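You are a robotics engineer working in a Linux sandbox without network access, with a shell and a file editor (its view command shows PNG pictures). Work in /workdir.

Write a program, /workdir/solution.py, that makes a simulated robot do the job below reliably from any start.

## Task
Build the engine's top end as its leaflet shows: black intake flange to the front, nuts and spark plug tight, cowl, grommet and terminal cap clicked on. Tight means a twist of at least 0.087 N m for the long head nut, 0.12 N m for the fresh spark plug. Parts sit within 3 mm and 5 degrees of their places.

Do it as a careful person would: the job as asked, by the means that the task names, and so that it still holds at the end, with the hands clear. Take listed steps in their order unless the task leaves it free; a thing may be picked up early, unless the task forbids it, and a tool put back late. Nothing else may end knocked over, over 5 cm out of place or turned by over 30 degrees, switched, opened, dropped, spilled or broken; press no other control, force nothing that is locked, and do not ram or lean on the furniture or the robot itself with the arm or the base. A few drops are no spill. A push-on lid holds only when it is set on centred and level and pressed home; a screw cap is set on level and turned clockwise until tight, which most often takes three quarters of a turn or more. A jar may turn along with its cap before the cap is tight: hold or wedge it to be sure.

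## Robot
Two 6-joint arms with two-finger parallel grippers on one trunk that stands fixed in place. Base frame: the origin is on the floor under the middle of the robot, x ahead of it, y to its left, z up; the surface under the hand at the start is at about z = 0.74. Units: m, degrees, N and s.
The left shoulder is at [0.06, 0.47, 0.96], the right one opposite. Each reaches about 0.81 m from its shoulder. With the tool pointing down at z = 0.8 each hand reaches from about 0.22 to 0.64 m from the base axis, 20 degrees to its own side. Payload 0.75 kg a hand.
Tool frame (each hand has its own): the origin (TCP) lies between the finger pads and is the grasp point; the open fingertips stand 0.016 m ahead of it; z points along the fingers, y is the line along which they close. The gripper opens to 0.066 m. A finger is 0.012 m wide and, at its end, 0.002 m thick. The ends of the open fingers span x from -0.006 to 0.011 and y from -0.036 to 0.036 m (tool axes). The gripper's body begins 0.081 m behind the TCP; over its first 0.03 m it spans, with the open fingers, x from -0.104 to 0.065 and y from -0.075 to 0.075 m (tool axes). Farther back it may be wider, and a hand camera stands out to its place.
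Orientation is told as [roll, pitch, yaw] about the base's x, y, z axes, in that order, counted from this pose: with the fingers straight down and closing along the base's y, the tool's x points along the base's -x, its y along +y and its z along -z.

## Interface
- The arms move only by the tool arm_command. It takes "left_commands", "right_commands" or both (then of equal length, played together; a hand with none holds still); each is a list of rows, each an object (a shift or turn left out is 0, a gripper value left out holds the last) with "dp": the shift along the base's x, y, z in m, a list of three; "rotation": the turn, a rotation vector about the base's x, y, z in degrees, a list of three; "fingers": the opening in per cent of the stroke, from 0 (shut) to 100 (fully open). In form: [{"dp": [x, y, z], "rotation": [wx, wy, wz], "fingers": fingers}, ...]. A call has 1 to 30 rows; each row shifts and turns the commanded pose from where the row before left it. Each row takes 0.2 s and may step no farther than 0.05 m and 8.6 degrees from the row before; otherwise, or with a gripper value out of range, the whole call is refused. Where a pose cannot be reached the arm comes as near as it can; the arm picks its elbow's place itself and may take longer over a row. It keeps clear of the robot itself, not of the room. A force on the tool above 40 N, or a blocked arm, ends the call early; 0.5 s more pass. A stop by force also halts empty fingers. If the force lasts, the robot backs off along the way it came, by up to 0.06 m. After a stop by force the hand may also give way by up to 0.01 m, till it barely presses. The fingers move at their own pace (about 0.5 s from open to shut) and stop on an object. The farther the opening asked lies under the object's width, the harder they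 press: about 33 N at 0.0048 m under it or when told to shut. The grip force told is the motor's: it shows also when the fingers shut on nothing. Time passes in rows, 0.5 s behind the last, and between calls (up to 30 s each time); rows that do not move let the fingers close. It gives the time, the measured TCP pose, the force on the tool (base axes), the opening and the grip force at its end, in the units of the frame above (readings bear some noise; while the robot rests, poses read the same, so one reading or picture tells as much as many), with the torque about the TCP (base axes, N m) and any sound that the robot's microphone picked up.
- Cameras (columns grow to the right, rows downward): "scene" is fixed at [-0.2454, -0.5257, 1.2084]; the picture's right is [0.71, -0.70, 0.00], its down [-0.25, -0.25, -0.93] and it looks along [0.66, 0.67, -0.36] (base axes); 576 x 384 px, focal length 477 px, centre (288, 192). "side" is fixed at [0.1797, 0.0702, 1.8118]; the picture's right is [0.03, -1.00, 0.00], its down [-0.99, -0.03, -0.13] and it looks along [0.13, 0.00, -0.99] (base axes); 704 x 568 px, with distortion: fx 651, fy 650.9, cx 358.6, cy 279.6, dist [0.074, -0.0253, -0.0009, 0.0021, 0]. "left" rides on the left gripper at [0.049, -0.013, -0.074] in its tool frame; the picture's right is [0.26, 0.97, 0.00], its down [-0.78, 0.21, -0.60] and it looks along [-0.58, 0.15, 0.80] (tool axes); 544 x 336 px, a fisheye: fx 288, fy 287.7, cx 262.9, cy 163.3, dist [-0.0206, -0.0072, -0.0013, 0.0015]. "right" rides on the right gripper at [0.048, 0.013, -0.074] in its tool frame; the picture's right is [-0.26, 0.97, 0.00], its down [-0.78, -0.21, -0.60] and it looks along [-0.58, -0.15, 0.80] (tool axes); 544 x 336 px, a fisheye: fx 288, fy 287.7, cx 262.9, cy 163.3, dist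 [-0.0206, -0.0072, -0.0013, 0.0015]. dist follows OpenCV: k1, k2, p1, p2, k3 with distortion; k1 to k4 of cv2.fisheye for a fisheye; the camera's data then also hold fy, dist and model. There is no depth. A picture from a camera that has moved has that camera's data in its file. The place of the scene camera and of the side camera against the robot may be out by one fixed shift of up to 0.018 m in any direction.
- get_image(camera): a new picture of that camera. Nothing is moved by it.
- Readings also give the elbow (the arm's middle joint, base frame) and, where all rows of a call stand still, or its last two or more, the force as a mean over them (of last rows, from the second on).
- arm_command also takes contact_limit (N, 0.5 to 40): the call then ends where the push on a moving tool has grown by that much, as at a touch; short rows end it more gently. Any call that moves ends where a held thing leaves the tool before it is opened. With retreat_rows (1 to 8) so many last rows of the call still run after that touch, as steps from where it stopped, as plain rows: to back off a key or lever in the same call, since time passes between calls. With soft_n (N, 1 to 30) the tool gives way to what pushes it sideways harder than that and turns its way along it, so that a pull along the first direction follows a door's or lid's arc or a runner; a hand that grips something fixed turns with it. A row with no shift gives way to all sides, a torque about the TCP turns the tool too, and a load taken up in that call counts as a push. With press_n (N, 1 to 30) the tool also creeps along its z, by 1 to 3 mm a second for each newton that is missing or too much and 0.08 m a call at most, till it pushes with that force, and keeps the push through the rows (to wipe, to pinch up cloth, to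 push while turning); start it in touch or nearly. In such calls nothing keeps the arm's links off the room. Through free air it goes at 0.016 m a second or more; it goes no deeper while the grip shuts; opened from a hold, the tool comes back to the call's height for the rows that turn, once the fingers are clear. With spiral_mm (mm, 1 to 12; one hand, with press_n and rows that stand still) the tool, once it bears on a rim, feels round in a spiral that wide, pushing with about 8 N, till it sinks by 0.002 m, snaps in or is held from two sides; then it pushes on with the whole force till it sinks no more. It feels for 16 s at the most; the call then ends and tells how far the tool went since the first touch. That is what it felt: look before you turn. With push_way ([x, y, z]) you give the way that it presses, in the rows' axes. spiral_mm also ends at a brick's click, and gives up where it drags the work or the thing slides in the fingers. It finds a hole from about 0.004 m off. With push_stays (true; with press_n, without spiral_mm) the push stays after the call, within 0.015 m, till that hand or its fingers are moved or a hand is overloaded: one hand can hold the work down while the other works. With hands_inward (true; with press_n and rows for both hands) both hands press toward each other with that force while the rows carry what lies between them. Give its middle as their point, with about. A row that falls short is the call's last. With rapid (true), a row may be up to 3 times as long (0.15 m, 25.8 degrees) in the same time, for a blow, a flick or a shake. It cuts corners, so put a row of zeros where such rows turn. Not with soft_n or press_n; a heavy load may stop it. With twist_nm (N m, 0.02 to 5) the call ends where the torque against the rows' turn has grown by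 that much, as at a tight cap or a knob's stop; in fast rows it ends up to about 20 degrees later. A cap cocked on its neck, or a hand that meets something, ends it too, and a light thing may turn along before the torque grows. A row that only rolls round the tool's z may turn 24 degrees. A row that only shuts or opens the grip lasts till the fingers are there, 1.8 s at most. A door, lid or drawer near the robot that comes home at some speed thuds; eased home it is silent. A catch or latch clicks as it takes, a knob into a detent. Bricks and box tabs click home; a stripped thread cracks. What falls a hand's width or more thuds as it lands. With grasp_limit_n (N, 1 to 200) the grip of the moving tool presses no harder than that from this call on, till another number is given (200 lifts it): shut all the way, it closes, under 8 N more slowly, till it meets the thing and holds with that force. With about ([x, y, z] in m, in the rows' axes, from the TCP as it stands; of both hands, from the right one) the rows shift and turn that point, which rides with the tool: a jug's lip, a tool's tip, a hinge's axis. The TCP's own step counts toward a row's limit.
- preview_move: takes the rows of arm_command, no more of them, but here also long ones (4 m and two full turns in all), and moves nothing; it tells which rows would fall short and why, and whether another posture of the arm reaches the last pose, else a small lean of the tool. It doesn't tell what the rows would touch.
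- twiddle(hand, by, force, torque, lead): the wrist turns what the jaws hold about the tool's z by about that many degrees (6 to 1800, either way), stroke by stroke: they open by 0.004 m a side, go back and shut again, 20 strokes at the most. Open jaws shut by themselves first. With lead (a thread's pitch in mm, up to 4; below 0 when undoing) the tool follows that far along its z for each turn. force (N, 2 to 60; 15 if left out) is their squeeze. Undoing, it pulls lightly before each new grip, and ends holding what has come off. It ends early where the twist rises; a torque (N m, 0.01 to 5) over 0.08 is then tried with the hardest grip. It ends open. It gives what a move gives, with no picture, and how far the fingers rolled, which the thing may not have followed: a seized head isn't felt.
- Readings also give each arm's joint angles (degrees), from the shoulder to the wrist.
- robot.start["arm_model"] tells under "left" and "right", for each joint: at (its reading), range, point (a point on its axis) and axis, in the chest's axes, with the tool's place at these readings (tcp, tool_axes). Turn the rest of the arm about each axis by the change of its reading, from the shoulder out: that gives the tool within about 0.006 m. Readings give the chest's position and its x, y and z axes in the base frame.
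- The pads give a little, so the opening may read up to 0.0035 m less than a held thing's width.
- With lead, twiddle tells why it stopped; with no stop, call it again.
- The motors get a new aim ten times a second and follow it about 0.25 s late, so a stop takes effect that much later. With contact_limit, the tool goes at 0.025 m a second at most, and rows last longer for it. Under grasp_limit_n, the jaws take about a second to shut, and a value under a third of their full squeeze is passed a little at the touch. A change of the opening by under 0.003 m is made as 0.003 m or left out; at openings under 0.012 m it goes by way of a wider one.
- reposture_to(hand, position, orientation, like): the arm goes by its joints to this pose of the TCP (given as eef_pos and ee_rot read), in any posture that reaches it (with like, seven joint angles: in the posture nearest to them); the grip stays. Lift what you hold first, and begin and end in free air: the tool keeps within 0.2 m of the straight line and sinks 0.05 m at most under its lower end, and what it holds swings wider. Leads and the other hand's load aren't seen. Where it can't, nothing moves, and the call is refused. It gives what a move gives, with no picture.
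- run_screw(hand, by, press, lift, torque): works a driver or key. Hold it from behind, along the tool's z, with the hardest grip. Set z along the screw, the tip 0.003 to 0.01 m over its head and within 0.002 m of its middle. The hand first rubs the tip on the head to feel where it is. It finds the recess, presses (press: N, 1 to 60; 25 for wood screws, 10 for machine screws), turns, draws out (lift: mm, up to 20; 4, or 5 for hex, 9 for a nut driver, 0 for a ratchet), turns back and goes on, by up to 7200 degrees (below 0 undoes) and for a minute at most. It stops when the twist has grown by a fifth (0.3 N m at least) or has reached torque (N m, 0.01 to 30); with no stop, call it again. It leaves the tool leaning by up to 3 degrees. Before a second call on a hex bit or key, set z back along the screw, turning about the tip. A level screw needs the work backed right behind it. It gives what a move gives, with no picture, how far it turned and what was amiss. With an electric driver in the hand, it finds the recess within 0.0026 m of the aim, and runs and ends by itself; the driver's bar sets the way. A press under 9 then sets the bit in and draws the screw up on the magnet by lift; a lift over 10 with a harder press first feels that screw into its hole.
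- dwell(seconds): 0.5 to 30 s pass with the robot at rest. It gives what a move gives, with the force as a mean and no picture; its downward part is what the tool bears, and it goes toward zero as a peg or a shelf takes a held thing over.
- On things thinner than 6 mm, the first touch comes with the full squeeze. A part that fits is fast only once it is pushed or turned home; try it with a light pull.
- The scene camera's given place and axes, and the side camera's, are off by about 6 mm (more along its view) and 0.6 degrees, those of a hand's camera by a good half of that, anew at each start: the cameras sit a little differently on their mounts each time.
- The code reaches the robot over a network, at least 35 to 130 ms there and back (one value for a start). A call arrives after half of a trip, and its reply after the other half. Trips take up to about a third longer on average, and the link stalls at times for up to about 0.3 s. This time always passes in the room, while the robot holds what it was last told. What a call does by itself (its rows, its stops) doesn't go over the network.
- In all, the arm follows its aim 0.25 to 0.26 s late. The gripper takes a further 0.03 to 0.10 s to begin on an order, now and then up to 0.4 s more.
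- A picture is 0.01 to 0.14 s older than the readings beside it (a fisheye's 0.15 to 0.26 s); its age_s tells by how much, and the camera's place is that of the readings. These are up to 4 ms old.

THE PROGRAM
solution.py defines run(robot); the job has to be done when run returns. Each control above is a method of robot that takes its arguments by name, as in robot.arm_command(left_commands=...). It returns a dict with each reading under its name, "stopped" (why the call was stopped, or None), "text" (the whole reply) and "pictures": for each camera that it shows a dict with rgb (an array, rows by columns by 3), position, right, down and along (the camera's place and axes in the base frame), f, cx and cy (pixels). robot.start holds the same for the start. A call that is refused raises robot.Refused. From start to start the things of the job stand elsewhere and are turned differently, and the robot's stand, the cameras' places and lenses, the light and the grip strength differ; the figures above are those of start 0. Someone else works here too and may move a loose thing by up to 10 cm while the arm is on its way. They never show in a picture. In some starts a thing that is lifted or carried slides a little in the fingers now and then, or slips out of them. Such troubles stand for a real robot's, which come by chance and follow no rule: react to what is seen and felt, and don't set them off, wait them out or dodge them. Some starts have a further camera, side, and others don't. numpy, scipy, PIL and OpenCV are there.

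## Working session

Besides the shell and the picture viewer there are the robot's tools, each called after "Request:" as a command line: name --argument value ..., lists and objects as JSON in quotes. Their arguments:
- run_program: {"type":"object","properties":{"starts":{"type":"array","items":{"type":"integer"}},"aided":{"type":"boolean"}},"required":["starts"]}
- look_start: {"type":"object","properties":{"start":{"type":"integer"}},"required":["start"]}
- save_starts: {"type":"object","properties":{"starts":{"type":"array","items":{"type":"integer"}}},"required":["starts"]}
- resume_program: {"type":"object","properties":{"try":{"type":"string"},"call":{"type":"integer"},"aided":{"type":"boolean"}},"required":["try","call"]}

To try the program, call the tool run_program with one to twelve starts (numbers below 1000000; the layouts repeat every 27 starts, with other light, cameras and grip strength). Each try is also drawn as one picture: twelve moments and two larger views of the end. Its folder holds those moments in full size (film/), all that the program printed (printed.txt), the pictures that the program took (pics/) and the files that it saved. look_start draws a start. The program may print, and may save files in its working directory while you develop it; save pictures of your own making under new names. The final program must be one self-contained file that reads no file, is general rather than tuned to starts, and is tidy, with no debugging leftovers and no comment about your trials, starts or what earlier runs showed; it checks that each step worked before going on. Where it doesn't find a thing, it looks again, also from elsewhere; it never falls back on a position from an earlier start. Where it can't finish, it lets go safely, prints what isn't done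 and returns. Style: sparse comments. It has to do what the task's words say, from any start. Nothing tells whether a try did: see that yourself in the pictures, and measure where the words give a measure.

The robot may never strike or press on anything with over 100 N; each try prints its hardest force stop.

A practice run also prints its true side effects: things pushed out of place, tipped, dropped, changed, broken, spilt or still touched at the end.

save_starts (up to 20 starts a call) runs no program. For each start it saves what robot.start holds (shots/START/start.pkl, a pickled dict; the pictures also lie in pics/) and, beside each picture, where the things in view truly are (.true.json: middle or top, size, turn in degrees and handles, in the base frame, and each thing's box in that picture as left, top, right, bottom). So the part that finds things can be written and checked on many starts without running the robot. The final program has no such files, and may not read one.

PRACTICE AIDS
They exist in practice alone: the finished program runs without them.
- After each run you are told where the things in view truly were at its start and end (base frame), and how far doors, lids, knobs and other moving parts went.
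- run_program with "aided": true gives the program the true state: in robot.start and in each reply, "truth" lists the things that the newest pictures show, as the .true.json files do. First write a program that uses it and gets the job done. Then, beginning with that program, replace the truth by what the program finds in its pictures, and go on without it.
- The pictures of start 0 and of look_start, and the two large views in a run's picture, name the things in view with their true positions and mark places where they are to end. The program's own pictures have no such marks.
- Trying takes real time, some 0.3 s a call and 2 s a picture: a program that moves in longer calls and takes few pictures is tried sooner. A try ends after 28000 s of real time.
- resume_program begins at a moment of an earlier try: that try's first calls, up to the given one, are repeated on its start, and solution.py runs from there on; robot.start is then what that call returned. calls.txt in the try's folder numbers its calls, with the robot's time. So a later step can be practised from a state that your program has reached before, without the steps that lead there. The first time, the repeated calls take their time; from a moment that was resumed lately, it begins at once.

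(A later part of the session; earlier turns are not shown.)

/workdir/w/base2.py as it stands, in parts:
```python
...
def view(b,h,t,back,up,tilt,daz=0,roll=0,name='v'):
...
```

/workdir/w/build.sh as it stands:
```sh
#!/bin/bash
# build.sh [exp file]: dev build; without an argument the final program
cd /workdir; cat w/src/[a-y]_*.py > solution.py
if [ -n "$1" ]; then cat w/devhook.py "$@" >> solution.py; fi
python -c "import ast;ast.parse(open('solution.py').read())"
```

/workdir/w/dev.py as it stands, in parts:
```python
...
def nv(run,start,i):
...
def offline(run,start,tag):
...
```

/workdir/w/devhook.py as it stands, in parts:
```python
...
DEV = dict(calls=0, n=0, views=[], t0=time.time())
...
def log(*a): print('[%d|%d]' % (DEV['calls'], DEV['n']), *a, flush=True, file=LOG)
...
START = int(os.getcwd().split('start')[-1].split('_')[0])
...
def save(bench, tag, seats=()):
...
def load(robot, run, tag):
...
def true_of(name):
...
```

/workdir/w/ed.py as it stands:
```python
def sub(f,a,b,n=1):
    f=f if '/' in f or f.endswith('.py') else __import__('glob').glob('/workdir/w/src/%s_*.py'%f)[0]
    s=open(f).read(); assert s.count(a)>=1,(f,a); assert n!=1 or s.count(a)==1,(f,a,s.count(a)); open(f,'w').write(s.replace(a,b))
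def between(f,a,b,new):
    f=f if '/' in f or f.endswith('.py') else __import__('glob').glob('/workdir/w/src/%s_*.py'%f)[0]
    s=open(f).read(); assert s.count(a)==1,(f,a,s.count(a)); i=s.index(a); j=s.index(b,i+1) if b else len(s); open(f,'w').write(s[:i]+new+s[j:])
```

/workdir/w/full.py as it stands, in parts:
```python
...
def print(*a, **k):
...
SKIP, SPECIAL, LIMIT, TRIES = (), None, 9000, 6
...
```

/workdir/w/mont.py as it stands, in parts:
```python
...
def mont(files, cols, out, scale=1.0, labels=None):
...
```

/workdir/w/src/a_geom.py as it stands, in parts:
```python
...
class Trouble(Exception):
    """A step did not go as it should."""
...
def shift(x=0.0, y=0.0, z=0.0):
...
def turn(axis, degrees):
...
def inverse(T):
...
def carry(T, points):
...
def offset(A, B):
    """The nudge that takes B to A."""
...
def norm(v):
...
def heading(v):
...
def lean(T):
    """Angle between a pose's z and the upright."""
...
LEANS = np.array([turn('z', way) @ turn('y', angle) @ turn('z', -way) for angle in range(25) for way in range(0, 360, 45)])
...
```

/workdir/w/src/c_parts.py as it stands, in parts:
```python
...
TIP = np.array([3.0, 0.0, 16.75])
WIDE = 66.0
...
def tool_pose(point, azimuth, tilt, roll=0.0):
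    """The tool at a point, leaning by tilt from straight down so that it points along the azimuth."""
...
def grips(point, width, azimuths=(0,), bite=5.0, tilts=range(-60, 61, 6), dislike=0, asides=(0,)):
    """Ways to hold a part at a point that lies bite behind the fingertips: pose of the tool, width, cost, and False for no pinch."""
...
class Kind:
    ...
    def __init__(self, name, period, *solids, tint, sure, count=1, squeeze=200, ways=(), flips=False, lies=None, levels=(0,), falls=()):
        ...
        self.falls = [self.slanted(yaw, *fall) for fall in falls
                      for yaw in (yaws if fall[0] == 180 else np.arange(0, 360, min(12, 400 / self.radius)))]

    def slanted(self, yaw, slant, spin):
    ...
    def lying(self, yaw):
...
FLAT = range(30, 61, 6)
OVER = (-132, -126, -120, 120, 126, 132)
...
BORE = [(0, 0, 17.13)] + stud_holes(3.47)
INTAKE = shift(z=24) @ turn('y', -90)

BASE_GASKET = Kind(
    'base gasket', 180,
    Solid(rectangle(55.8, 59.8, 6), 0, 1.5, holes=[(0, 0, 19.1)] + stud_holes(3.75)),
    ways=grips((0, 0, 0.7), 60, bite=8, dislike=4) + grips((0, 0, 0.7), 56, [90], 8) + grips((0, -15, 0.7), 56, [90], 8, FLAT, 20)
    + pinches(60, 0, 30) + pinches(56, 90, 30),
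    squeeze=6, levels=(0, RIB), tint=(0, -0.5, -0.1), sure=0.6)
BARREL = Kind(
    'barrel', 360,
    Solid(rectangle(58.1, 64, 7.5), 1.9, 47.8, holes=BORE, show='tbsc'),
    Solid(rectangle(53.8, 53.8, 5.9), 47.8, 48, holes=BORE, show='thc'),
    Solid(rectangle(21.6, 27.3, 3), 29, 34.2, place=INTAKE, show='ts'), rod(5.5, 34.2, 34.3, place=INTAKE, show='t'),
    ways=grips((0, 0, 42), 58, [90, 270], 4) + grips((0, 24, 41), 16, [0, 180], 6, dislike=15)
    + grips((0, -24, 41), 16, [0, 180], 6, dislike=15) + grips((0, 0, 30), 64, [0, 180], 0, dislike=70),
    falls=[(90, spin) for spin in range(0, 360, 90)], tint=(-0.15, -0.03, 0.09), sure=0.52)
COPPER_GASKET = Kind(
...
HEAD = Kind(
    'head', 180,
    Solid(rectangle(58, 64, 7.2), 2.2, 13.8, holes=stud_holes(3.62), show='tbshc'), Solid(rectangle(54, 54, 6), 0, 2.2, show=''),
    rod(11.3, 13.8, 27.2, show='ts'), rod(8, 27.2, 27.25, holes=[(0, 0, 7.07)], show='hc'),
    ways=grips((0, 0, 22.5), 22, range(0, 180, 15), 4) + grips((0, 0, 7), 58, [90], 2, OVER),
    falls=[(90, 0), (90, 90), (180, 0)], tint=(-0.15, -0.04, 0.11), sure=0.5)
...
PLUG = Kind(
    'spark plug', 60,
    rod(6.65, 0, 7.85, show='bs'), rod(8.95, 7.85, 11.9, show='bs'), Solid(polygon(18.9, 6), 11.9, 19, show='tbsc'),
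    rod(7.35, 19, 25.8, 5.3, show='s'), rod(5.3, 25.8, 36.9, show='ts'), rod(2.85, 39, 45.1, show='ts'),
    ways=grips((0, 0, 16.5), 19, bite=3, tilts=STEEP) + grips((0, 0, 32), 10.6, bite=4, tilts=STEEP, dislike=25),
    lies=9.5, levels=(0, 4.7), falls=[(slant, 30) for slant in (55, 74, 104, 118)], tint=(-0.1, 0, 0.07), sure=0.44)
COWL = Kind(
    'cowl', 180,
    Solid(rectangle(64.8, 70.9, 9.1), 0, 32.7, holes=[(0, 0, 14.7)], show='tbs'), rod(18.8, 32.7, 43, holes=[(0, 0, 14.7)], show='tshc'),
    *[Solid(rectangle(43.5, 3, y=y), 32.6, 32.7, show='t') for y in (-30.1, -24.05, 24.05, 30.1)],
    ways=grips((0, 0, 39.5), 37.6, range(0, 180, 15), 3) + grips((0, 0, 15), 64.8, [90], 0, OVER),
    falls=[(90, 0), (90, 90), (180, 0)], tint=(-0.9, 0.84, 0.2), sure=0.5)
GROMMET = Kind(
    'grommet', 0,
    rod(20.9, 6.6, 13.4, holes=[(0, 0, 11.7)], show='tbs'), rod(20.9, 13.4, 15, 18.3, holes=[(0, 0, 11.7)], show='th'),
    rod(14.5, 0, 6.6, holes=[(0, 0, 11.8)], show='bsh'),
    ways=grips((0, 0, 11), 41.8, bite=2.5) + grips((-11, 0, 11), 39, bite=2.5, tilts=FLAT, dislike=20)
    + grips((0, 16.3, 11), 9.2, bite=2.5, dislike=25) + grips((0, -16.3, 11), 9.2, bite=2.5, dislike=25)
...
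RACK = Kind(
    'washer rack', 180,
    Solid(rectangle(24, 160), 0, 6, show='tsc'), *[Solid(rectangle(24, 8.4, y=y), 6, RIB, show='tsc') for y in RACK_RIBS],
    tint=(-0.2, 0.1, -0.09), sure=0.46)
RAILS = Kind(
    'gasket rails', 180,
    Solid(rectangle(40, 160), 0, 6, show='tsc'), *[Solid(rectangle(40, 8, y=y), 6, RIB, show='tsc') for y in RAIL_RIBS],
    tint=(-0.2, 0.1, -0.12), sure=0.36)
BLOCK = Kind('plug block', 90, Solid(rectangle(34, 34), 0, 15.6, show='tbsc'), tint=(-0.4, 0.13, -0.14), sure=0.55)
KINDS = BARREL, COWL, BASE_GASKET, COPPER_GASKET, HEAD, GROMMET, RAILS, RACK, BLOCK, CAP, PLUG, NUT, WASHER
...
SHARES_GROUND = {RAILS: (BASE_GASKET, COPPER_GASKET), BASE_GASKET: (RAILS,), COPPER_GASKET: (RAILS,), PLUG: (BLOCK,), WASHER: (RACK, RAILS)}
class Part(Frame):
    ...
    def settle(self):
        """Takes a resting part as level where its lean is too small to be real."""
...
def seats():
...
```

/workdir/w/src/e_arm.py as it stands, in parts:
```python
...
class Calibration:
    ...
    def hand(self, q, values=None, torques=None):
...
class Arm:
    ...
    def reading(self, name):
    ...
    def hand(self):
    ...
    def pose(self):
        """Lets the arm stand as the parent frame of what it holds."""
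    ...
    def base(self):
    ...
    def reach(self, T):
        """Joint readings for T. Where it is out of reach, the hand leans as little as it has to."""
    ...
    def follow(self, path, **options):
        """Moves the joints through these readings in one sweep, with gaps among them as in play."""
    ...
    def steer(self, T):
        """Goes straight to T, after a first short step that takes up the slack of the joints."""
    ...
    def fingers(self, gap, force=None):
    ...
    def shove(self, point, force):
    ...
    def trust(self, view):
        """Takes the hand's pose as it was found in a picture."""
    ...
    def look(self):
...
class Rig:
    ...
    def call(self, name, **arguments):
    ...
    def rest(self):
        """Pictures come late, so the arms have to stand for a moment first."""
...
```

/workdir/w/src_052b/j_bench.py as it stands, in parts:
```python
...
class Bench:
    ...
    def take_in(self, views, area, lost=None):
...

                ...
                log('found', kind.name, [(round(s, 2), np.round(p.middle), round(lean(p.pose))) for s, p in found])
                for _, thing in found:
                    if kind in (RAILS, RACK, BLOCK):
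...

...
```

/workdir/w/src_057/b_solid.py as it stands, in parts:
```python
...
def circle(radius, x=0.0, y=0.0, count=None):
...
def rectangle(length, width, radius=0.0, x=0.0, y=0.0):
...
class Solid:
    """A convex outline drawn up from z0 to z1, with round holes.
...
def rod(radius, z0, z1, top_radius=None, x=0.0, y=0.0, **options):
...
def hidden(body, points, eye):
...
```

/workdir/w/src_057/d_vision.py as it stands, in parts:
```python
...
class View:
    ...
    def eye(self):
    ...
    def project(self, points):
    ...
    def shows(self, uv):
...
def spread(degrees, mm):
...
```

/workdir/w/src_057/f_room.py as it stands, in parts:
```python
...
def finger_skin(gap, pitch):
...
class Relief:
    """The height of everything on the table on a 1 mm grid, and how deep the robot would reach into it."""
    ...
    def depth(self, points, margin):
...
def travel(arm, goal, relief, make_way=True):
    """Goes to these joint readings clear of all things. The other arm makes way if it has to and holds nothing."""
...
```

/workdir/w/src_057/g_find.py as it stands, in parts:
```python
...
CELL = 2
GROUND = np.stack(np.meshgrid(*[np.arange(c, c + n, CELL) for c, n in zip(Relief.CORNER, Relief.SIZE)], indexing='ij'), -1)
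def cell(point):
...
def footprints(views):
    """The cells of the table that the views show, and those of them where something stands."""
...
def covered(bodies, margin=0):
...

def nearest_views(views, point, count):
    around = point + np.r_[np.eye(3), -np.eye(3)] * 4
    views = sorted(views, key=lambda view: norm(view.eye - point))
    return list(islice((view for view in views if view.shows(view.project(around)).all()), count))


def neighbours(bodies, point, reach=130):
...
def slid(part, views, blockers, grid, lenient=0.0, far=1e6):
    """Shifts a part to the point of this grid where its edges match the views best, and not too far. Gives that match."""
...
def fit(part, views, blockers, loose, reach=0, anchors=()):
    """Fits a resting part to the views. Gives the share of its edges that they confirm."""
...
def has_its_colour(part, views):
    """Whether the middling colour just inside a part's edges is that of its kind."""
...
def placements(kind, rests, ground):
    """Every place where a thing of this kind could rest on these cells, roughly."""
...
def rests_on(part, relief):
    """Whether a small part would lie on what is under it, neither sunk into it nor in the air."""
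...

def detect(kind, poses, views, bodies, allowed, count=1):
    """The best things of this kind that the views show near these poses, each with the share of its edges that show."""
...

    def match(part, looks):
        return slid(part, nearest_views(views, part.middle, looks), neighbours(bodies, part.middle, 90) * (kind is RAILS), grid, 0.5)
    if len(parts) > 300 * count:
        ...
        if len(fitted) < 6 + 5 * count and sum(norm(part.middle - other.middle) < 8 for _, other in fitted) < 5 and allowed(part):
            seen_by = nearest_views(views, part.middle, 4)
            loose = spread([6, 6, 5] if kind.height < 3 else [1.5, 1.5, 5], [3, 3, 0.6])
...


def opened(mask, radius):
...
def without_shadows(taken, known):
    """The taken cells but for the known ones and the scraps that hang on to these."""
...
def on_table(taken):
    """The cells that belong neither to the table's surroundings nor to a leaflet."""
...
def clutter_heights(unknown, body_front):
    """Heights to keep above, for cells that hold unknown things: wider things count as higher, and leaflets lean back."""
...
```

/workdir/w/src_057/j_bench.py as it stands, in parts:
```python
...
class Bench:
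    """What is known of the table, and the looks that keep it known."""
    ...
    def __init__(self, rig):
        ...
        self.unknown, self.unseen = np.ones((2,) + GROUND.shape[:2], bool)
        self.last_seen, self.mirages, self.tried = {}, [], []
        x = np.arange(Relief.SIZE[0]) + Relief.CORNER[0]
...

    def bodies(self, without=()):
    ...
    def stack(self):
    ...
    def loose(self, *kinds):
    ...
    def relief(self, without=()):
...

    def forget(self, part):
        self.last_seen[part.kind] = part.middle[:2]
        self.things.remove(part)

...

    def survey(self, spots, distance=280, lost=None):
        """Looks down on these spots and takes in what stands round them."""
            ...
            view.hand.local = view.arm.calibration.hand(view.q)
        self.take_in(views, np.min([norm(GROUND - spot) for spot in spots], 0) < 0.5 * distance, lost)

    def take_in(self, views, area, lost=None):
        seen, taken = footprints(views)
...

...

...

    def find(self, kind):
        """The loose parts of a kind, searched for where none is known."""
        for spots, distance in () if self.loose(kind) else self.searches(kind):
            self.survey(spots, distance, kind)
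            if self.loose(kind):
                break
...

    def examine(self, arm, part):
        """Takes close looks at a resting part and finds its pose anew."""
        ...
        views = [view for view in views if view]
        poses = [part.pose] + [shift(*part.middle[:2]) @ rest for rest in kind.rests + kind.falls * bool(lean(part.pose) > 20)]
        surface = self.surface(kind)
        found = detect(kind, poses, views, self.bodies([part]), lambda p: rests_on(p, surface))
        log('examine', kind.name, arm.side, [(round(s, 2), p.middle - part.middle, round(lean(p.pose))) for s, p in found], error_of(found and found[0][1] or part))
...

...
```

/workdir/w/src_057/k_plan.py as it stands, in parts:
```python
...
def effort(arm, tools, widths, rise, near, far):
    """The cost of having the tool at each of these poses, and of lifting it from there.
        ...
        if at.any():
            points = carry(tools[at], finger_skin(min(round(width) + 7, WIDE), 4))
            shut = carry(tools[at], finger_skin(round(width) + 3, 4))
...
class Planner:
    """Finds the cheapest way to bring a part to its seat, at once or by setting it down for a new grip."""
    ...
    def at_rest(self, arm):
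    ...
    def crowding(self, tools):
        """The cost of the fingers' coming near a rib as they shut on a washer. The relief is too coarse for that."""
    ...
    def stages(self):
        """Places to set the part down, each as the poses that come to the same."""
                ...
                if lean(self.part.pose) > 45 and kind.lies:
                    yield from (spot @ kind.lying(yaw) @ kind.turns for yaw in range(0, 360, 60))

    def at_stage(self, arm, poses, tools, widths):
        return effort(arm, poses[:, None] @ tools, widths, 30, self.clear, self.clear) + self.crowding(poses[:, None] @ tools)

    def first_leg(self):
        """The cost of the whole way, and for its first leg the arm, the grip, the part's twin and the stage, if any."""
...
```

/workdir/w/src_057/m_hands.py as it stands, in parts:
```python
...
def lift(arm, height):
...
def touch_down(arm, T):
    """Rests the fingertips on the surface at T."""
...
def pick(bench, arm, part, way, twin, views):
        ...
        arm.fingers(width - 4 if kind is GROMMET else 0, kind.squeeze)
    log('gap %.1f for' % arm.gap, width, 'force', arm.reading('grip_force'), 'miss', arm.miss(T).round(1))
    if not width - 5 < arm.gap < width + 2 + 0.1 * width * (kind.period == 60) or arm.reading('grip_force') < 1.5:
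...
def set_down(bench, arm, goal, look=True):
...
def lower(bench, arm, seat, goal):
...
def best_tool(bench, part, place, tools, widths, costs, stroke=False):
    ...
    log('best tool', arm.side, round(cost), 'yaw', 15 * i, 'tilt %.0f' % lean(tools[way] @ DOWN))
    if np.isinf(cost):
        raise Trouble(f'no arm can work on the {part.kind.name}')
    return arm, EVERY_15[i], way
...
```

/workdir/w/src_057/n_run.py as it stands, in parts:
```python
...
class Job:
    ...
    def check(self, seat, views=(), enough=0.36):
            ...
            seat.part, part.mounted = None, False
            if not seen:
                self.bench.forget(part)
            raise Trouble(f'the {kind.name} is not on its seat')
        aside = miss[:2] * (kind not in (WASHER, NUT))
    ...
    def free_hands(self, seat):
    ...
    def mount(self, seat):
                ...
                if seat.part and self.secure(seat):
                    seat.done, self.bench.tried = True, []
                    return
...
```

```bash
cd /workdir/w; cat > e6.py <<'E'
from ed import *
sub('c',"INTAKE = shift(z=24)","INTAKE = shift(z=23)")
sub('c',"""    Solid(rectangle(58.1, 64, 7.5), 1.9, 47.8, holes=BORE, show='tbsc'),
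""","""    Solid(rectangle(56.6, 60.4, 6.7), 1, 12.2, holes=BORE, show='bhc'), Solid(rectangle(58.1, 64, 7.5), 12.2, 47.8, holes=BORE, show='tsc'),
""")
sub('c',"Solid(rectangle(21.6, 27.3, 3), 29, 34.2, place=INTAKE, show='ts'), rod(5.5,","Solid(rectangle(23, 27.8, 3), 29, 34.2, place=INTAKE, show='ts'), rod(6,")
sub('c',"""grips((0, 0, 30), 64, [0, 180], 0, dislike=70),
    falls=[(90, spin) for spin in range(0, 360, 90)],""","""grips((0, 0, 27), 64, [0, 180], 0, (*FLAT, *OVER), 70),
    falls=[(90, 0), (90, 90), (90, 180), (90, 270), (180, 0)],""")
# planning
sub('k',"finger_skin(min(round(width) + 7, WIDE), 4)","finger_skin(round(width) + 7, 4)")
sub('k',"""                    yield from (spot @ kind.lying(yaw) @ kind.turns for yaw in range(0, 360, 60))
""","""                    yield from (spot @ kind.lying(yaw) @ kind.turns for yaw in range(0, 360, 60))
                elif lean(self.part.pose) > 135 and kind.falls:  # let go on its edge, it topples the rest of the way
                    yield spot @ np.array([kind.slanted(yaw, 62, spin) for yaw in range(0, 360, 45) for spin in range(0, 360, 90)])
""")
sub('k',"""        return effort(arm, poses[:, None] @ tools, widths, 30, self.clear, self.clear) + self.crowding(poses[:, None] @ tools)
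""","""        tools = poses[:, None] @ tools
        return effort(arm, tools, widths, 30, self.clear, self.clear) + self.crowding(tools) + 100 * np.abs(tools[..., 2, 1])
""")
sub('n',"        if np.isinf(cost):\n            raise Trouble(f'no arm can take","        if cost > 2000:\n            raise Trouble(f'no arm can take")
# finding
sub('g',"""def nearest_views(views, point, count):
    around = point + np.r_[np.eye(3), -np.eye(3)] * 4
    views = sorted(views, key=lambda view: norm(view.eye - point))
    return list(islice((view for view in views if view.shows(view.project(around)).all()), count))
""","""def nearest_views(views, point, count, blockers=()):
    around = point + np.r_[np.eye(3), -np.eye(3)] * 4
    views = (view for view in sorted(views, key=lambda view: norm(view.eye - point)) if view.shows(view.project(around)).all())
    return list(islice((view for view in views if not any(hidden(body, around[2:3], view.eye).any() for body in blockers)), count))
""")
sub('g',"""def detect(kind, poses, views, bodies, allowed, count=1):""","""def draped(kind, T, relief):
    \"\"\"The pose of a part that is let down at T onto the relief, and leans as far as that brings its middle lower.\"\"\"
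    middle, edges = shift(*carry(T, [0, 0, kind.height / 2])), kind.shape.edges
    poses = middle @ LEANS[::1 if kind.radius > 15 else 5] @ inverse(middle) @ T
    rises = relief.depth(carry(poses, edges[::len(edges) // 90 + 1, :3]) - [0, 0, 50], 0) - 50
    return shift(z=rises.min()) @ poses[rises.argmin()]


def detect(kind, poses, views, bodies, allowed, count=1):""")
sub('g',"""    def match(part, looks):
        return slid(part, nearest_views(views, part.middle, looks), neighbours""","""    def views_of(part, looks):
        return nearest_views(views, part.middle, looks, neighbours(bodies, np.zeros(2), 10) * bool(norm(part.middle[:2]) < 110))

    def match(part, looks):
        return slid(part, views_of(part, looks), neighbours""")
sub('g',"seen_by = nearest_views(views, part.middle, 4)","seen_by = views_of(part, 4)")
sub('j',"self.last_seen, self.mirages, self.tried = {}, [], []","self.last_seen, self.dropped, self.mirages, self.tried = {}, {}, [], []")
sub('j',"""    def forget(self, part):
        self.last_seen[part.kind] = part.middle[:2]
""","""    def forget(self, part, dropped=False):
        self.last_seen[part.kind] = part.middle[:2]
        if dropped:
            self.dropped[part.kind] = part.middle[:2]
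""")
sub('j',"def survey(self, spots, distance=280, lost=None):","def survey(self, spots, distance=280, anywhere=False, lost=None):")
sub('j',"< 0.5 * distance, lost)","< 0.5 * distance, anywhere, lost)")
between('j',"    def take_in(","    def find(self","""    def take_in(self, views, area, anywhere=False, lost=None):
        seen, taken = footprints(views)
        self.unknown = np.where(seen & (area | self.unseen), taken, self.unknown) & ~covered([self.engine], 6)
        self.unseen &= ~seen
        ground = taken & area & on_table(self.unknown)
        for kind in KINDS:
            missing = kind.count - sum(p.kind is kind for p in self.things)
            if missing:
                found = self.pick_out(kind, missing, views, ground, area, anywhere and kind is lost, kind is lost)
                log('found', kind.name, [(round(s, 2), np.round(p.middle), round(lean(p.pose))) for s, p in found])
                for support, thing in found:
                    if kind in (RAILS, RACK, BLOCK):
                        thing.local = shift(*thing.pose[:2, 3]) @ turn('z', heading(thing.pose[:, 0]))
                    self.things.append(thing)
        self.unknown = without_shadows(self.unknown, covered(self.bodies(), 8))
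        self.floor = clutter_heights(self.unknown, self.rig.left.base[0, 3] + 116)

    def attitudes(self, kind, odd):
        \"\"\"The ways that a part may rest. Only a plug is ever found askew without having been dropped.\"\"\"
        return kind.rests + kind.falls * (kind in self.dropped or odd and kind is PLUG)

    def pick_out(self, kind, count, views, ground, area, anywhere, lost):
        \"\"\"Parts of a kind on the ground or on their holder, or else anywhere: on top of other things or leaning on them.\"\"\"
        below, surface = self.loose(*SHARES_GROUND.get(kind, ())), self.surface(kind)
        free = (ground | covered(below) & area) & ~covered(self.bodies(below), 4)
        poses = placements(kind, self.attitudes(kind, lost), free)
        if anywhere:
            free = (ground & covered(self.bodies(), int(2 * kind.radius)) | covered(self.bodies(), 8)) & area
            rests = [rest for rest in self.attitudes(kind, lost) if carry(rest, kind.shape.corners)[:, 2].min() < 1]
            poses = [draped(kind, T, surface) for T in placements(kind, rests[::len(rests) // 50 + 1 if kind.lies else 1], free)]

        def allowed(part):
            rivals = sum(p.kind is kind and norm(p.middle - part.middle) < 7 for p in self.mirages + 2 * self.things)
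            return ((kind.radius > 15 or free[cell(part.middle)]) and rests_on(part, surface) and rivals < 2
                    and has_its_colour(part, nearest_views(views, part.middle, 3, self.stack())))
        return [f for f in detect(kind, poses, views, self.bodies(), allowed, count) if f[0] > 0.82 * kind.sure or not lost]

    def searches(self, kind):
        \"\"\"Ever more thorough sets of spots to look at, each with the distance to look from, and whether to look on top of things.\"\"\"
        square = 60 * np.array([(-1, -1), (-1, 1), (1, 1), (1, -1)])
        if kind in self.last_seen:
            yield self.last_seen.pop(kind) + square, 260, False
        for holder in self.loose(*SHARES_GROUND.get(kind, ())[:1]):
            yield carry(holder.pose, [(0, y * holder.kind.radius, 0) for y in np.linspace(-0.8, 0.8, 4)])[:, :2], 170, False
        yield self.WHOLE, 280, False
        if kind in self.dropped:
            yield self.dropped[kind] + circle(65, count=6), 230, True
        count, _, stats, middles = cv2.connectedComponentsWithStats(opened(self.unknown, 2).astype(np.uint8))
        spots = [Relief.CORNER + CELL * middles[i, ::-1] for i in range(1, count) if 15 < stats[i, cv2.CC_STAT_AREA] < 2500]
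        for spot in sorted(spots, key=norm)[:8]:
            yield spot + 12 * np.array([(-1, 0), (0, 1), (1, 0)]), 170, False
        yield np.add(self.WHOLE, 45), 240, False
        yield np.add(self.WHOLE, -20), 250, True

""")
sub('j',"""        for spots, distance in () if self.loose(kind) else self.searches(kind):
            self.survey(spots, distance, kind)
""","""        for spots, distance, anywhere in () if self.loose(kind) else self.searches(kind):
            self.survey(spots, distance, anywhere, kind)
""")
sub('j',"""        poses = [part.pose] + [shift(*part.middle[:2]) @ rest for rest in kind.rests + kind.falls * bool(lean(part.pose) > 20)]
        surface = self.surface(kind)
""","""        poses, surface = [shift(*part.middle[:2]) @ rest for rest in self.attitudes(kind, bool(lean(part.pose) > 20))], self.surface(kind)
        poses = [part.pose] + poses + [draped(kind, T, surface) for T in poses if kind in self.dropped and surface.depth(carry(T, kind.shape.corners), 0) > 2]
""")
sub('n',"""            if not seen:
                self.bench.forget(part)""","""            if not seen:
                self.bench.forget(part, dropped=True)""")
sub('n',"""                else:
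                    self.bench.forget(part)""","""                else:
                    self.bench.forget(part, dropped=True)""")
sub('n',"seat.done, self.bench.tried = True, []","seat.done, self.bench.tried = True, []")
E
python e6.py; grep -n "take_in\|survey(" *.py | grep -v "^e[0-9]\|^solution" | cut -c1-140; cat u4.py | head -40
```

```text
b50.py:15:                    bench.survey(spots, distance)
dev.py:97:def survey(start):
l2.py:18:b.take_in(views,np.min([norm(GROUND-s) for s in spots],0)<85)
l3.py:5:b.take_in(views,np.min([norm(GROUND-s) for s in spots],0)<130,PLUG); print(time.time()-t)
u1.py:4:    b,V=survey(s); x,y=np.meshgrid(np.arange(260,-260,-1.),np.arange(440,-380,-1.),indexing='ij'); P=np.stack([x,y,0*x+5],-1)
u2.py:14:    b,V=survey(s); v=V[i]; m,g=bare_table(v); a=v.rgb[:,:,::-1].copy(); a[m]=a[m]*[1,.6,.6]; ims.append(a[::-1,::-1].copy()); print
u3.py:15:    b,V=survey(s); t=time.time(); x,y=np.meshgrid(np.arange(300,-280,-2.),np.arange(460,-400,-2.),indexing='ij')
u4.py:4:    b,V=survey(s); t=time.time(); truth=b.things; b.things=[]; log=lambda *a:None
u4.py:5:    b.take_in(V,np.min([norm(GROUND - spot) for spot in b.WHOLE], 0) < 140); out=''
u5.py:4:    b,V=survey(s); B=b.bodies()
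u7.py:4:    b,V=survey(s); seen,taken=footprints(V); u=np.where(seen,taken,True); g=taken&on_table(u&~covered([b.engine],6))
exec(open('w/dev.py').read())
cv2.setNumThreads(1)
for s in map(int,sys.argv[1:]):
    b,V=survey(s); t=time.time(); truth=b.things; b.things=[]; log=lambda *a:None
    b.take_in(V,np.min([norm(GROUND - spot) for spot in b.WHOLE], 0) < 140); out=''
    for q in truth+[Part(RACK, shift(-155, -225)), Part(BLOCK, shift(-25, -150)), Part(RAILS, shift(-135, 225))]:
        c=[p for p in b.things if p.kind is q.kind]; p=min(c,key=lambda p:norm(q.middle-p.middle)) if c else None
        if p is None or norm(q.middle-p.middle)>3.5 or abs(min(lean(p.pose),180-lean(p.pose))-lean(q.pose))>15: out+=' | %s %s %s'%(q.kind.name,q.middle.round(),'none' if p is None else '%s lean %.0f/%.0f'%((p.middle-q.middle).round(),lean(p.pose),lean(q.pose)))
    print(s,len(b.things),'%.0fs'%(time.time()-t),out,flush=True)
    #pickle.dump(([(p.kind.name,p.local) for p in b.things],b.unknown),open('/tmp/det%d.pkl'%s,'wb'))
```

```bash
cd /workdir/w; cat > lab.py <<'E'


def secure(self, seat): return True
Job.secure = secure
DROP = {}
_sweep = sweep
def sweep(arm, path):
    plan = arm.held and DROP.get(arm.held.kind)
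    if plan:
        P = (arm.calibration.hand(np.array(path)) @ arm.held.local)[:, :3, 3]; r = plan[0]
        near = np.flatnonzero(norm(P[:, :2]) < r) if r > 1 else [int(r * len(path))]
        if len(near):
            plan.pop(0); k = near[0]; log('DROP', arm.held.kind.name, P[k].round()); arm.bias, arm.drift = np.zeros(6), np.eye(4)
            arm.follow(list(path[:k + 1]) + [arm.gap + 12] + list(path[k + 1:k + 2])); arm.slipped = True
            raise Trouble('the part was dropped on purpose')
    _sweep(arm, path)
def upset(job, seat, slant, spins, near=None):
    bench, kind = job.bench, seat.kind; part = bench.find(kind)[0]; pl = Planner(bench, part, seat); best = []
    log('=== upset', kind.name, slant, spins)
    spots = {tuple(s[0, :2, 3].round()) for s in Planner(bench, Part(COWL, part.pose), seat).stages()}
    for arm in job.rig.arms:
        start = pl.at_rest(arm)
        for spot in spots:
            poses = shift(*spot) @ np.array([kind.slanted(yaw, slant, spin) for yaw in range(START % 30, 360, 30) for spin in spins])
            c = pl.at_stage(arm, poses, kind.tools, kind.widths) + start.min(0) + 40 * np.random.RandomState(START).rand(len(poses), 1) + (0 if near is None else norm(np.subtract(spot, near)))
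            i, way = np.unravel_index(c.argmin(), c.shape); best.append((c.min(), arm, way, poses[i]))
    c, arm, way, goal = min(best, key=lambda b: b[0]); log('upset cost', c, goal[:3, 3].round())
    views = bench.examine(arm, part); twin = kind.twins[pl.at_rest(arm)[:, way].argmin()]
    if kind is BARREL and not getattr(part, 'again', 0): part.again = 1; return upset(job, seat, slant, spins)
    pick(bench, arm, part, way, twin, views); set_down(bench, arm, goal, look=False)
    return arm, part
def attempt(job, i, *upsetting):
    seat = job.seats[i]
    try:
        if upsetting: job.bench.forget(upset(job, seat, *upsetting)[1], True)
    except Trouble as trouble: log('TROUBLE upset', trouble)
    try: job.mount(seat); return True
    except Trouble as trouble:
        log('STOPPED', trouble)
        try: job.free_hands(seat)
        except Trouble: pass
_searches = Bench.searches
def searches(self, kind):
    for s in _searches(self, kind):
        save(self, 's%d' % DEV['calls']); log('search', len(s[0]), s[1:], np.mean(s[0], 0).round()); yield s
        if s[2]: break
Bench.searches = searches
E
cat > b58.py <<'E'


LIMIT = 2250; TRIES = 5
def copper_lab(job, order):
    bench, seat = job.bench, job.seats[2]; kind = seat.kind
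    arm, part = upset(job, seat, 0, (0,), (-40, 200)); arm = job.rig.left
    V = [(54, 0, 1.6, 0), (9.4, 0, 3, 0), (54, 0, 3, 8), (9.4, 0, 1.6, 8), (9.4, 12, 3, 0), (9.4, 0, 9.4, 0), (54, 12, 0.8, 8), (9.4, 6, 1.2, 0), (54, 0, 54, 0), (54, 26, 3, 8)]
    for width, tilt, squeeze, press in [V[i] for i in order]:
        if time.time() - DEV['t0'] > LIMIT: break
        try:
            part = bench.find(kind)[0]; views = bench.examine(arm, part); relief = bench.relief(); pl = Planner(bench, part, seat)
            tools = np.array([turn('z', a) @ shift(y=s * 22.3 * (width < 20)) @ tool_pose((-3.7 * (tilt == 0), 0, 0.4), 0, tilt) @ shift(*-TIP - [4.7, 0, 0]) for a in range(0, 360, 90) for s in (1, -1)])
            grasp = tools[effort(arm, part.pose @ tools, np.full(8, width), 40, pl.clear, pl.clear).argmin()]
            travel(arm, arm.reach(shift(z=30) @ part.pose @ grasp), relief)
            view = arm.look(); fit(part, views + [view], [], spread(2, 1.5)); part.settle(); arm.trust(view); T = part.pose @ grasp
            arm.fingers(width + 5.5); arm.steer(shift(z=11) @ T); touch_down(arm, T)
            if press: arm.shove(TIP, [0, 0, -press])
            f = arm.reading('force'); d = offset(arm.hand, T)
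            arm.fingers(width - squeeze, 200); g = [arm.gap, float(arm.reading('grip_force'))]; shot([arm.look()], [], part)
            try: lift(arm, 12)
            except Trouble: pass
            arm.rig.call('dwell', seconds=1.0); shot([arm.look()], [], part)
            log('PINCH', width, tilt, squeeze, press, 'F', f.round(), d.round(1), np.round(g, 1), '-> gap %.1f' % arm.gap, arm.reading('grip_force'), true_of('copper'))
            arm.fingers(width + 9); lift(arm, 30)
        except Trouble as trouble: log('TROUBLE', trouble)
def SPECIAL(job):
    k = {324: 0, 325: 1, 334: 2, 338: 3, 327: 4, 328: 5, 336: 6, 342: 7, 344: 8, 330: 9, 343: 10, 346: 11}[START]
    if k < 4:
        if attempt(job, 1, 90, ((0,), (90, 270), (180,), (0,))[k]):
            if attempt(job, 3, (112, 90, 112, 90)[k], (0, 90, 180, 270)):
                attempt(job, 13, 90, ((0, 180), (90, 270))[k % 2])
                attempt(job, 14, (112, 112, 90, 112)[k], (0, 180))
    elif k < 9:
        attempt(job, 1); attempt(job, 3)
        for j, i in enumerate(np.roll([4, 9, 12, 6, 11, 15], k)):
            DROP[job.seats[i].kind] = [(38, 60, 48, 75, 42)[(j + 2 * k) % 5]]
            if i == 15: job.seats[15].gates = [(200, 190)]
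            attempt(job, i)
    else:
        if k == 11:
            DROP[BASE_GASKET] = [0.1, 0.25, 0.6]; attempt(job, 0)
        copper_lab(job, np.roll(np.arange(8), 3 * k).tolist() + [9, 8])
E
cd ..; w/build.sh w/full.py w/lab.py w/b58.py; python w/lint.py; (OMP_NUM_THREADS=1 nohup python w/u4.py $(seq 108 134) > /tmp/u4.txt 2>&1 &) ; sleep 45; cat /tmp/u4.txt; cat > w/v5.py <<'E'
exec(open('w/dev.py').read())
b=offline(52,260,'c317'); b.dropped[BARREL]=np.array([-3,117.])
views=[nv(52,260,i) for i in range(65,68)]
for anywhere in (True,False):
    b.things=[p for p in b.things if p.kind is not BARREL]
    t=time.process_time(); b.take_in(views,norm(GROUND-(-3,117))<170,anywhere,BARREL); print(time.process_time()-t)
p=b.loose(BARREL)[0]; print(p.pose)
t=time.process_time(); Planner(b,p,b.seats[1]).first_leg(); print(time.process_time()-t)
E
OMP_NUM_THREADS=1 python w/v5.py
```

```text
unused: ['TRACE', 'run', 'shots']
unused local shot {'P', 'ims'}
unused local secure {'seat'}
unused local take_in {'support'}
found barrel [(np.float64(0.57), array([113., -30.,  89.]), 99)]
24.816006043
found barrel []
7.599075907000003Traceback (most recent call last):
  File "/workdir/w/v5.py", line 7, in <module>
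    p=b.loose(BARREL)[0]; print(p.pose)
      ~~~~~~~~~~~~~~~^^^
IndexError: list index out of range
```

```bash
cd /workdir; cat > w/v5.py <<'E'
exec(open('w/dev.py').read())
b=offline(52,260,'c317'); b.dropped[BARREL]=np.array([-3,117.])
views=[nv(52,260,i) for i in range(65,68)]
T,_=pickle.load(open('w/tip.pkl','rb')); true=Part(BARREL,T)
_pl=placements
def placements(kind,rests,ground):
    cv2.imwrite('/tmp/g.png',cv2.resize(ground[120:280,220:380].astype(np.uint8)*255,None,fx=2,fy=2,interpolation=0)); L=list(_pl(kind,rests,ground))
    d=[(round(norm(offset(P,T)[:3])),(Part(kind,P).middle-true.middle).round()) for P in L if norm(offset(P,T)[:3])<8]; print(len(L),d); return L
_fit=fit
def fit(part,v,*a,**k):
    m=part.middle; s=_fit(part,v,*a,**k); print('fit %.2f'%s,m.round(),part.middle.round(),round(norm(offset(part.pose,T)[:3])),[x.n for x in v]); return s
b.take_in(views,norm(GROUND-(-3,117))<170,False,BARREL)
mont([v.rgb[::-1,::-1,::-1].copy() for v in views]+[cv2.imread('/tmp/g.png')],2,'w/m.png',1)
E
OMP_NUM_THREADS=1 python w/v5.py; cat /tmp/u4.txt
```

```text
1601 [(6, array([ 4., -1.,  1.])), (6, array([24., -5.,  1.])), (6, array([-34., -19.,   1.])), (6, array([-54., -27.,   1.])), (6, array([-66., -47.,   1.])), (6, array([-86., -55.,   1.])), (6, array([-66., -67.,   1.])), (4, array([ 4., -1.,  1.])), (4, array([24., -5.,  1.])), (4, array([-34., -19.,   1.])), (4, array([-54., -27.,   1.])), (4, array([-66., -47.,   1.])), (4, array([-86., -57.,   1.])), (4, array([-66., -67.,   1.]))]
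fit 0.43 [-12.  90.  34.] [-11.  90.  34.] 179 [65, 66]
fit 0.43 [ -8. 104.  29.] [ -8. 104.  28.] 175 [65, 66]
fit 0.43 [-14.  90.  32.] [-14.  90.  32.] 93 [65, 66]
fit 0.42 [-13.  90.  32.] [-13.  90.  32.] 92 [65, 66]
fit 0.45 [ -9. 105.  29.] [ -9. 105.  29.] 6 [65, 66]
fit 0.41 [ -8. 105.  34.] [ -9. 106.  35.] 179 [65, 66]
fit 0.34 [-10. 106.  32.] [-10. 106.  32.] 177 [65, 66]
fit 0.35 [ -7. 105.  32.] [ -7. 105.  32.] 91 [65, 66]
fit 0.39 [-11.  90.  29.] [-10.  91.  29.] 25 [65, 66]
fit 0.32 [-10.  89.  32.] [-10.  89.  32.] 163 [65, 66]
fit 0.26 [-18.  92.  34.] [-18.  92.  34.] 180 [65, 66]
found barrel []
108 19 46s 
109 19 43s 
```

View /workdir/w/m.png

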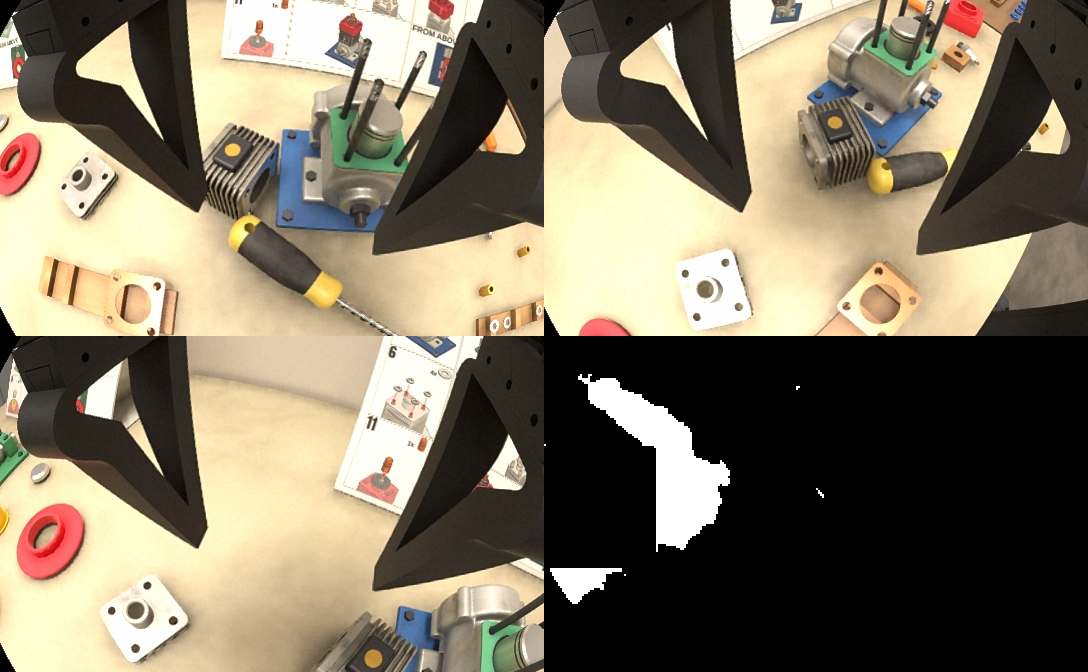

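```bash
cd /workdir/w; cat > e7.py <<'E'
from ed import *
sub('c',"min(12, 400 / self.radius)","min(12, 200 / self.radius)")
between('g',"def draped(","def detect(","""def draped(kind, poses, relief):
    \"\"\"These poses let down onto the relief, each leaning as far as that brings its middle lower. Those that would topple are left out.\"\"\"
    leans, points = LEANS[::1 if kind.radius > 15 else 5], kind.shape.edges[::len(kind.shape.edges) // 90 + 1, :3]
    for T in poses:
        middle = shift(*carry(T, [0, 0, kind.height / 2]))
        leaning = middle @ leans @ inverse(middle) @ T
        rises = relief.depth(carry(leaning, points) - [0, 0, 50], 0) - 50
        if lean(leans[rises.argmin()]) < 22.5:
            yield shift(z=rises.min()) @ leaning[rises.argmin()]


""")
sub('j',"poses = [draped(kind, T, surface) for T in placements(kind, rests[::len(rests) // 50 + 1 if kind.lies else 1], free)]","poses = draped(kind, placements(kind, rests[::len(rests) // 100 + 1], free), surface)")
sub('j',"""        poses = [part.pose] + poses + [draped(kind, T, surface) for T in poses if kind in self.dropped and surface.depth(carry(T, kind.shape.corners), 0) > 2]
        found = detect(kind, poses, views,""","""        if kind in self.dropped:
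            poses += draped(kind, [T for T in poses if surface.depth(carry(T, kind.shape.corners), 0) > 2], surface)
        found = detect(kind, [part.pose] + poses, views,""")
sub('j',"""            return ((kind.radius > 15 or free[cell(part.middle)]) and rests_on(part, surface) and rivals < 2
                    and has_its_colour(part, nearest_views(views, part.middle, 3, self.stack())))
""","""            seen_by = nearest_views(views, part.middle, 3, self.stack())
            return ((kind.radius > 15 or free[cell(part.middle)]) and rests_on(part, surface) and rivals < 2
                    and len(seen_by) > anywhere and has_its_colour(part, seen_by))
""")
sub('j',"for support, thing in found:","for _, thing in found:")
E
python e7.py; cd ..; cat > w/v5.py <<'E'
exec(open('w/dev.py').read())
b=offline(52,260,'c317'); b.dropped[BARREL]=np.array([-3,117.])
views=[nv(52,260,i) for i in range(65,68)]
for anywhere in (True,False):
    b.things=[p for p in b.things if p.kind is not BARREL]
    t=time.process_time(); b.take_in(views,norm(GROUND-(-3,117))<170,anywhere,BARREL); print(time.process_time()-t)
p=b.loose(BARREL)[0]; print(p.pose)
t=time.process_time(); Planner(b,p,b.seats[1]).first_leg(); print(time.process_time()-t)
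b.things.remove(p)
for kind,i in ((BARREL,1),(HEAD,3),(COWL,13),(GROMMET,14)):
    for fall in [(90,0),(90,90),(180,0)]:
        q=Part(kind,shift(60,230)@kind.slanted(70,*fall)); keep=b.things; b.things=[t for t in keep if t.kind not in (kind,HEAD)]+[q]
        print(fall,end=' '); Planner(b,q,b.seats[i]).first_leg(); b.things=keep
E
OMP_NUM_THREADS=1 python w/v5.py; cat /tmp/u4.txt
```

```text
found barrel []
10.044059818
found barrel [(np.float64(0.71), array([ -8., 104.,  29.]), 90)]
12.543620906
[[  0.     0.9   -0.43   2.12]
 [  0.    -0.43  -0.9  125.68]
 [ -1.     0.    -0.    28.88]
 [  0.     0.     0.     1.  ]]
plan barrel left cost inf direct inf pick inf way 0 w 58 end 3 tilt 60 
0.861346919999999
(90, 0) plan barrel left cost inf direct inf pick inf way 0 w 58 end 3 tilt 60 
(90, 90) plan barrel left cost inf direct inf pick inf way 0 w 58 end 3 tilt 60 
(180, 0) plan barrel left cost inf direct inf pick inf way 0 w 58 end 3 tilt 60 
(90, 0) plan head left cost 106 direct 200 pick 37 way 251 w 22 end 0 tilt 60 stage [-174.   64.    0.] lean 0
(90, 90) plan head left cost 113 direct inf pick 36 way 125 w 22 end 0 tilt 60 stage [-16. 212.   0.] lean 0
(180, 0) plan head left cost inf direct inf pick inf way 0 w 22 end 0 tilt 60 
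(90, 0) plan cowl left cost 2478 direct 2478 pick 2472 way 251 w 37.6 end 0 tilt 60 
(90, 90) plan cowl left cost 3085 direct inf pick 3022 way 125 w 37.6 end 0 tilt 60 stage [-174.   64.    0.] lean 0
(180, 0) plan cowl left cost inf direct inf pick inf way 0 w 37.6 end 0 tilt 60 
(90, 0) plan grommet left cost 43 direct 43 pick 38 way 20 w 41.8 end 0 tilt 60 
(90, 90) plan grommet left cost 43 direct 43 pick 38 way 20 w 41.8 end 0 tilt 60 
(180, 0) plan grommet left cost 607 direct inf pick 256 way 74 w 41.8 end 0 tilt 132 stage [-181.   64.   15.] lean 62
108 19 46s 
109 19 43s 
110 19 49s  | washer [-152. -235.    7.] [-0. -0.  3.] lean 29/0
```

```bash
cd /workdir; cat > w/v6.py <<'E'
exec(open('w/dev.py').read())
b=offline(52,260,'c317'); print(b.rig.left.base[:3,3])
flat=Relief([],np.full(Relief.SIZE,-.5,np.float32))
for arm in b.rig.arms[:1]:
  for P in ((60,230,30),(-8,104,30),(-100,200,30),(-170,100,30),(-230,250,30),(0,0,170),(-100,0,170)):
    az=np.arange(0,360,30)+heading(np.array(P)-arm.base[:3,3])
    for sg in (1,-1):
        t=np.arange(0,80,6); c=effort(arm,np.array([tool_pose(P,a,sg*t)@shift(*-TIP) for a in az+(180 if sg<0 else 0)]),np.full(len(t),40),30,flat,flat)
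        print(P,round(norm((P-arm.base[:3,3])[:2])),sg,' '.join('%2d-%2d'%(t[r<60].min(),t[r<60].max()) if (r<60).any() else '  -  ' for r in c))
E
OMP_NUM_THREADS=1 python w/v6.py
```

```text
[-523.97  440.64  221.88]
(60, 230, 30) 621 1 12-36 12-72 18-66   -     -     -     -     -     -     -   18-66 12-72
(60, 230, 30) 621 -1   -    6-54 12-54   -     -     -     -     -     -     -   12-54  6-54
(-8, 104, 30) 616 1  6-36 12-72 12-66   -     -     -     -     -     -     -   12-66 12-72
(-8, 104, 30) 616 -1   -    6-54 12-54   -     -     -     -     -     -     -   12-54  6-54
(-100, 200, 30) 488 1  0-24  0-66  0-72  0-72  0-42  0-30   -    0-30  0-48  0-72  0-72  0-66
(-100, 200, 30) 488 -1   -    0-54  0-54  0-54  0-42  0-30  0-24  0-30  0-42  0-54  0-54  0-54
(-170, 100, 30) 491 1  0-24  0-66  0-72  0-72  0-42  0-30   -    0-30  0-42  0-72  0-72  0-66
(-170, 100, 30) 491 -1   -    0-54  0-54  0-54  0-42  0-30  0-24  0-30  0-42  0-54  0-54  0-54
(-230, 250, 30) 350 1  0-12  0-42  0-66  0-72  0-72  0-66   -    0-66  0-72  0-72  0-66  0-42
(-230, 250, 30) 350 -1   -    0-54  0-54  0-54  0-54  0-54  0-54  0-54  0-54  0-54  0-54  0-54
(0, 0, 170) 685 1 36-48 36-78   -     -     -     -     -     -     -     -     -   36-78
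(0, 0, 170) 685 -1   -   36-78   -     -     -     -     -     -     -     -     -   36-78
(-100, 0, 170) 611 1 12-42 18-78 24-78   -     -     -     -     -     -     -   24-78 18-78
(-100, 0, 170) 611 -1   -   12-78 24-78   -     -     -     -     -     -     -   24-78 12-78
```

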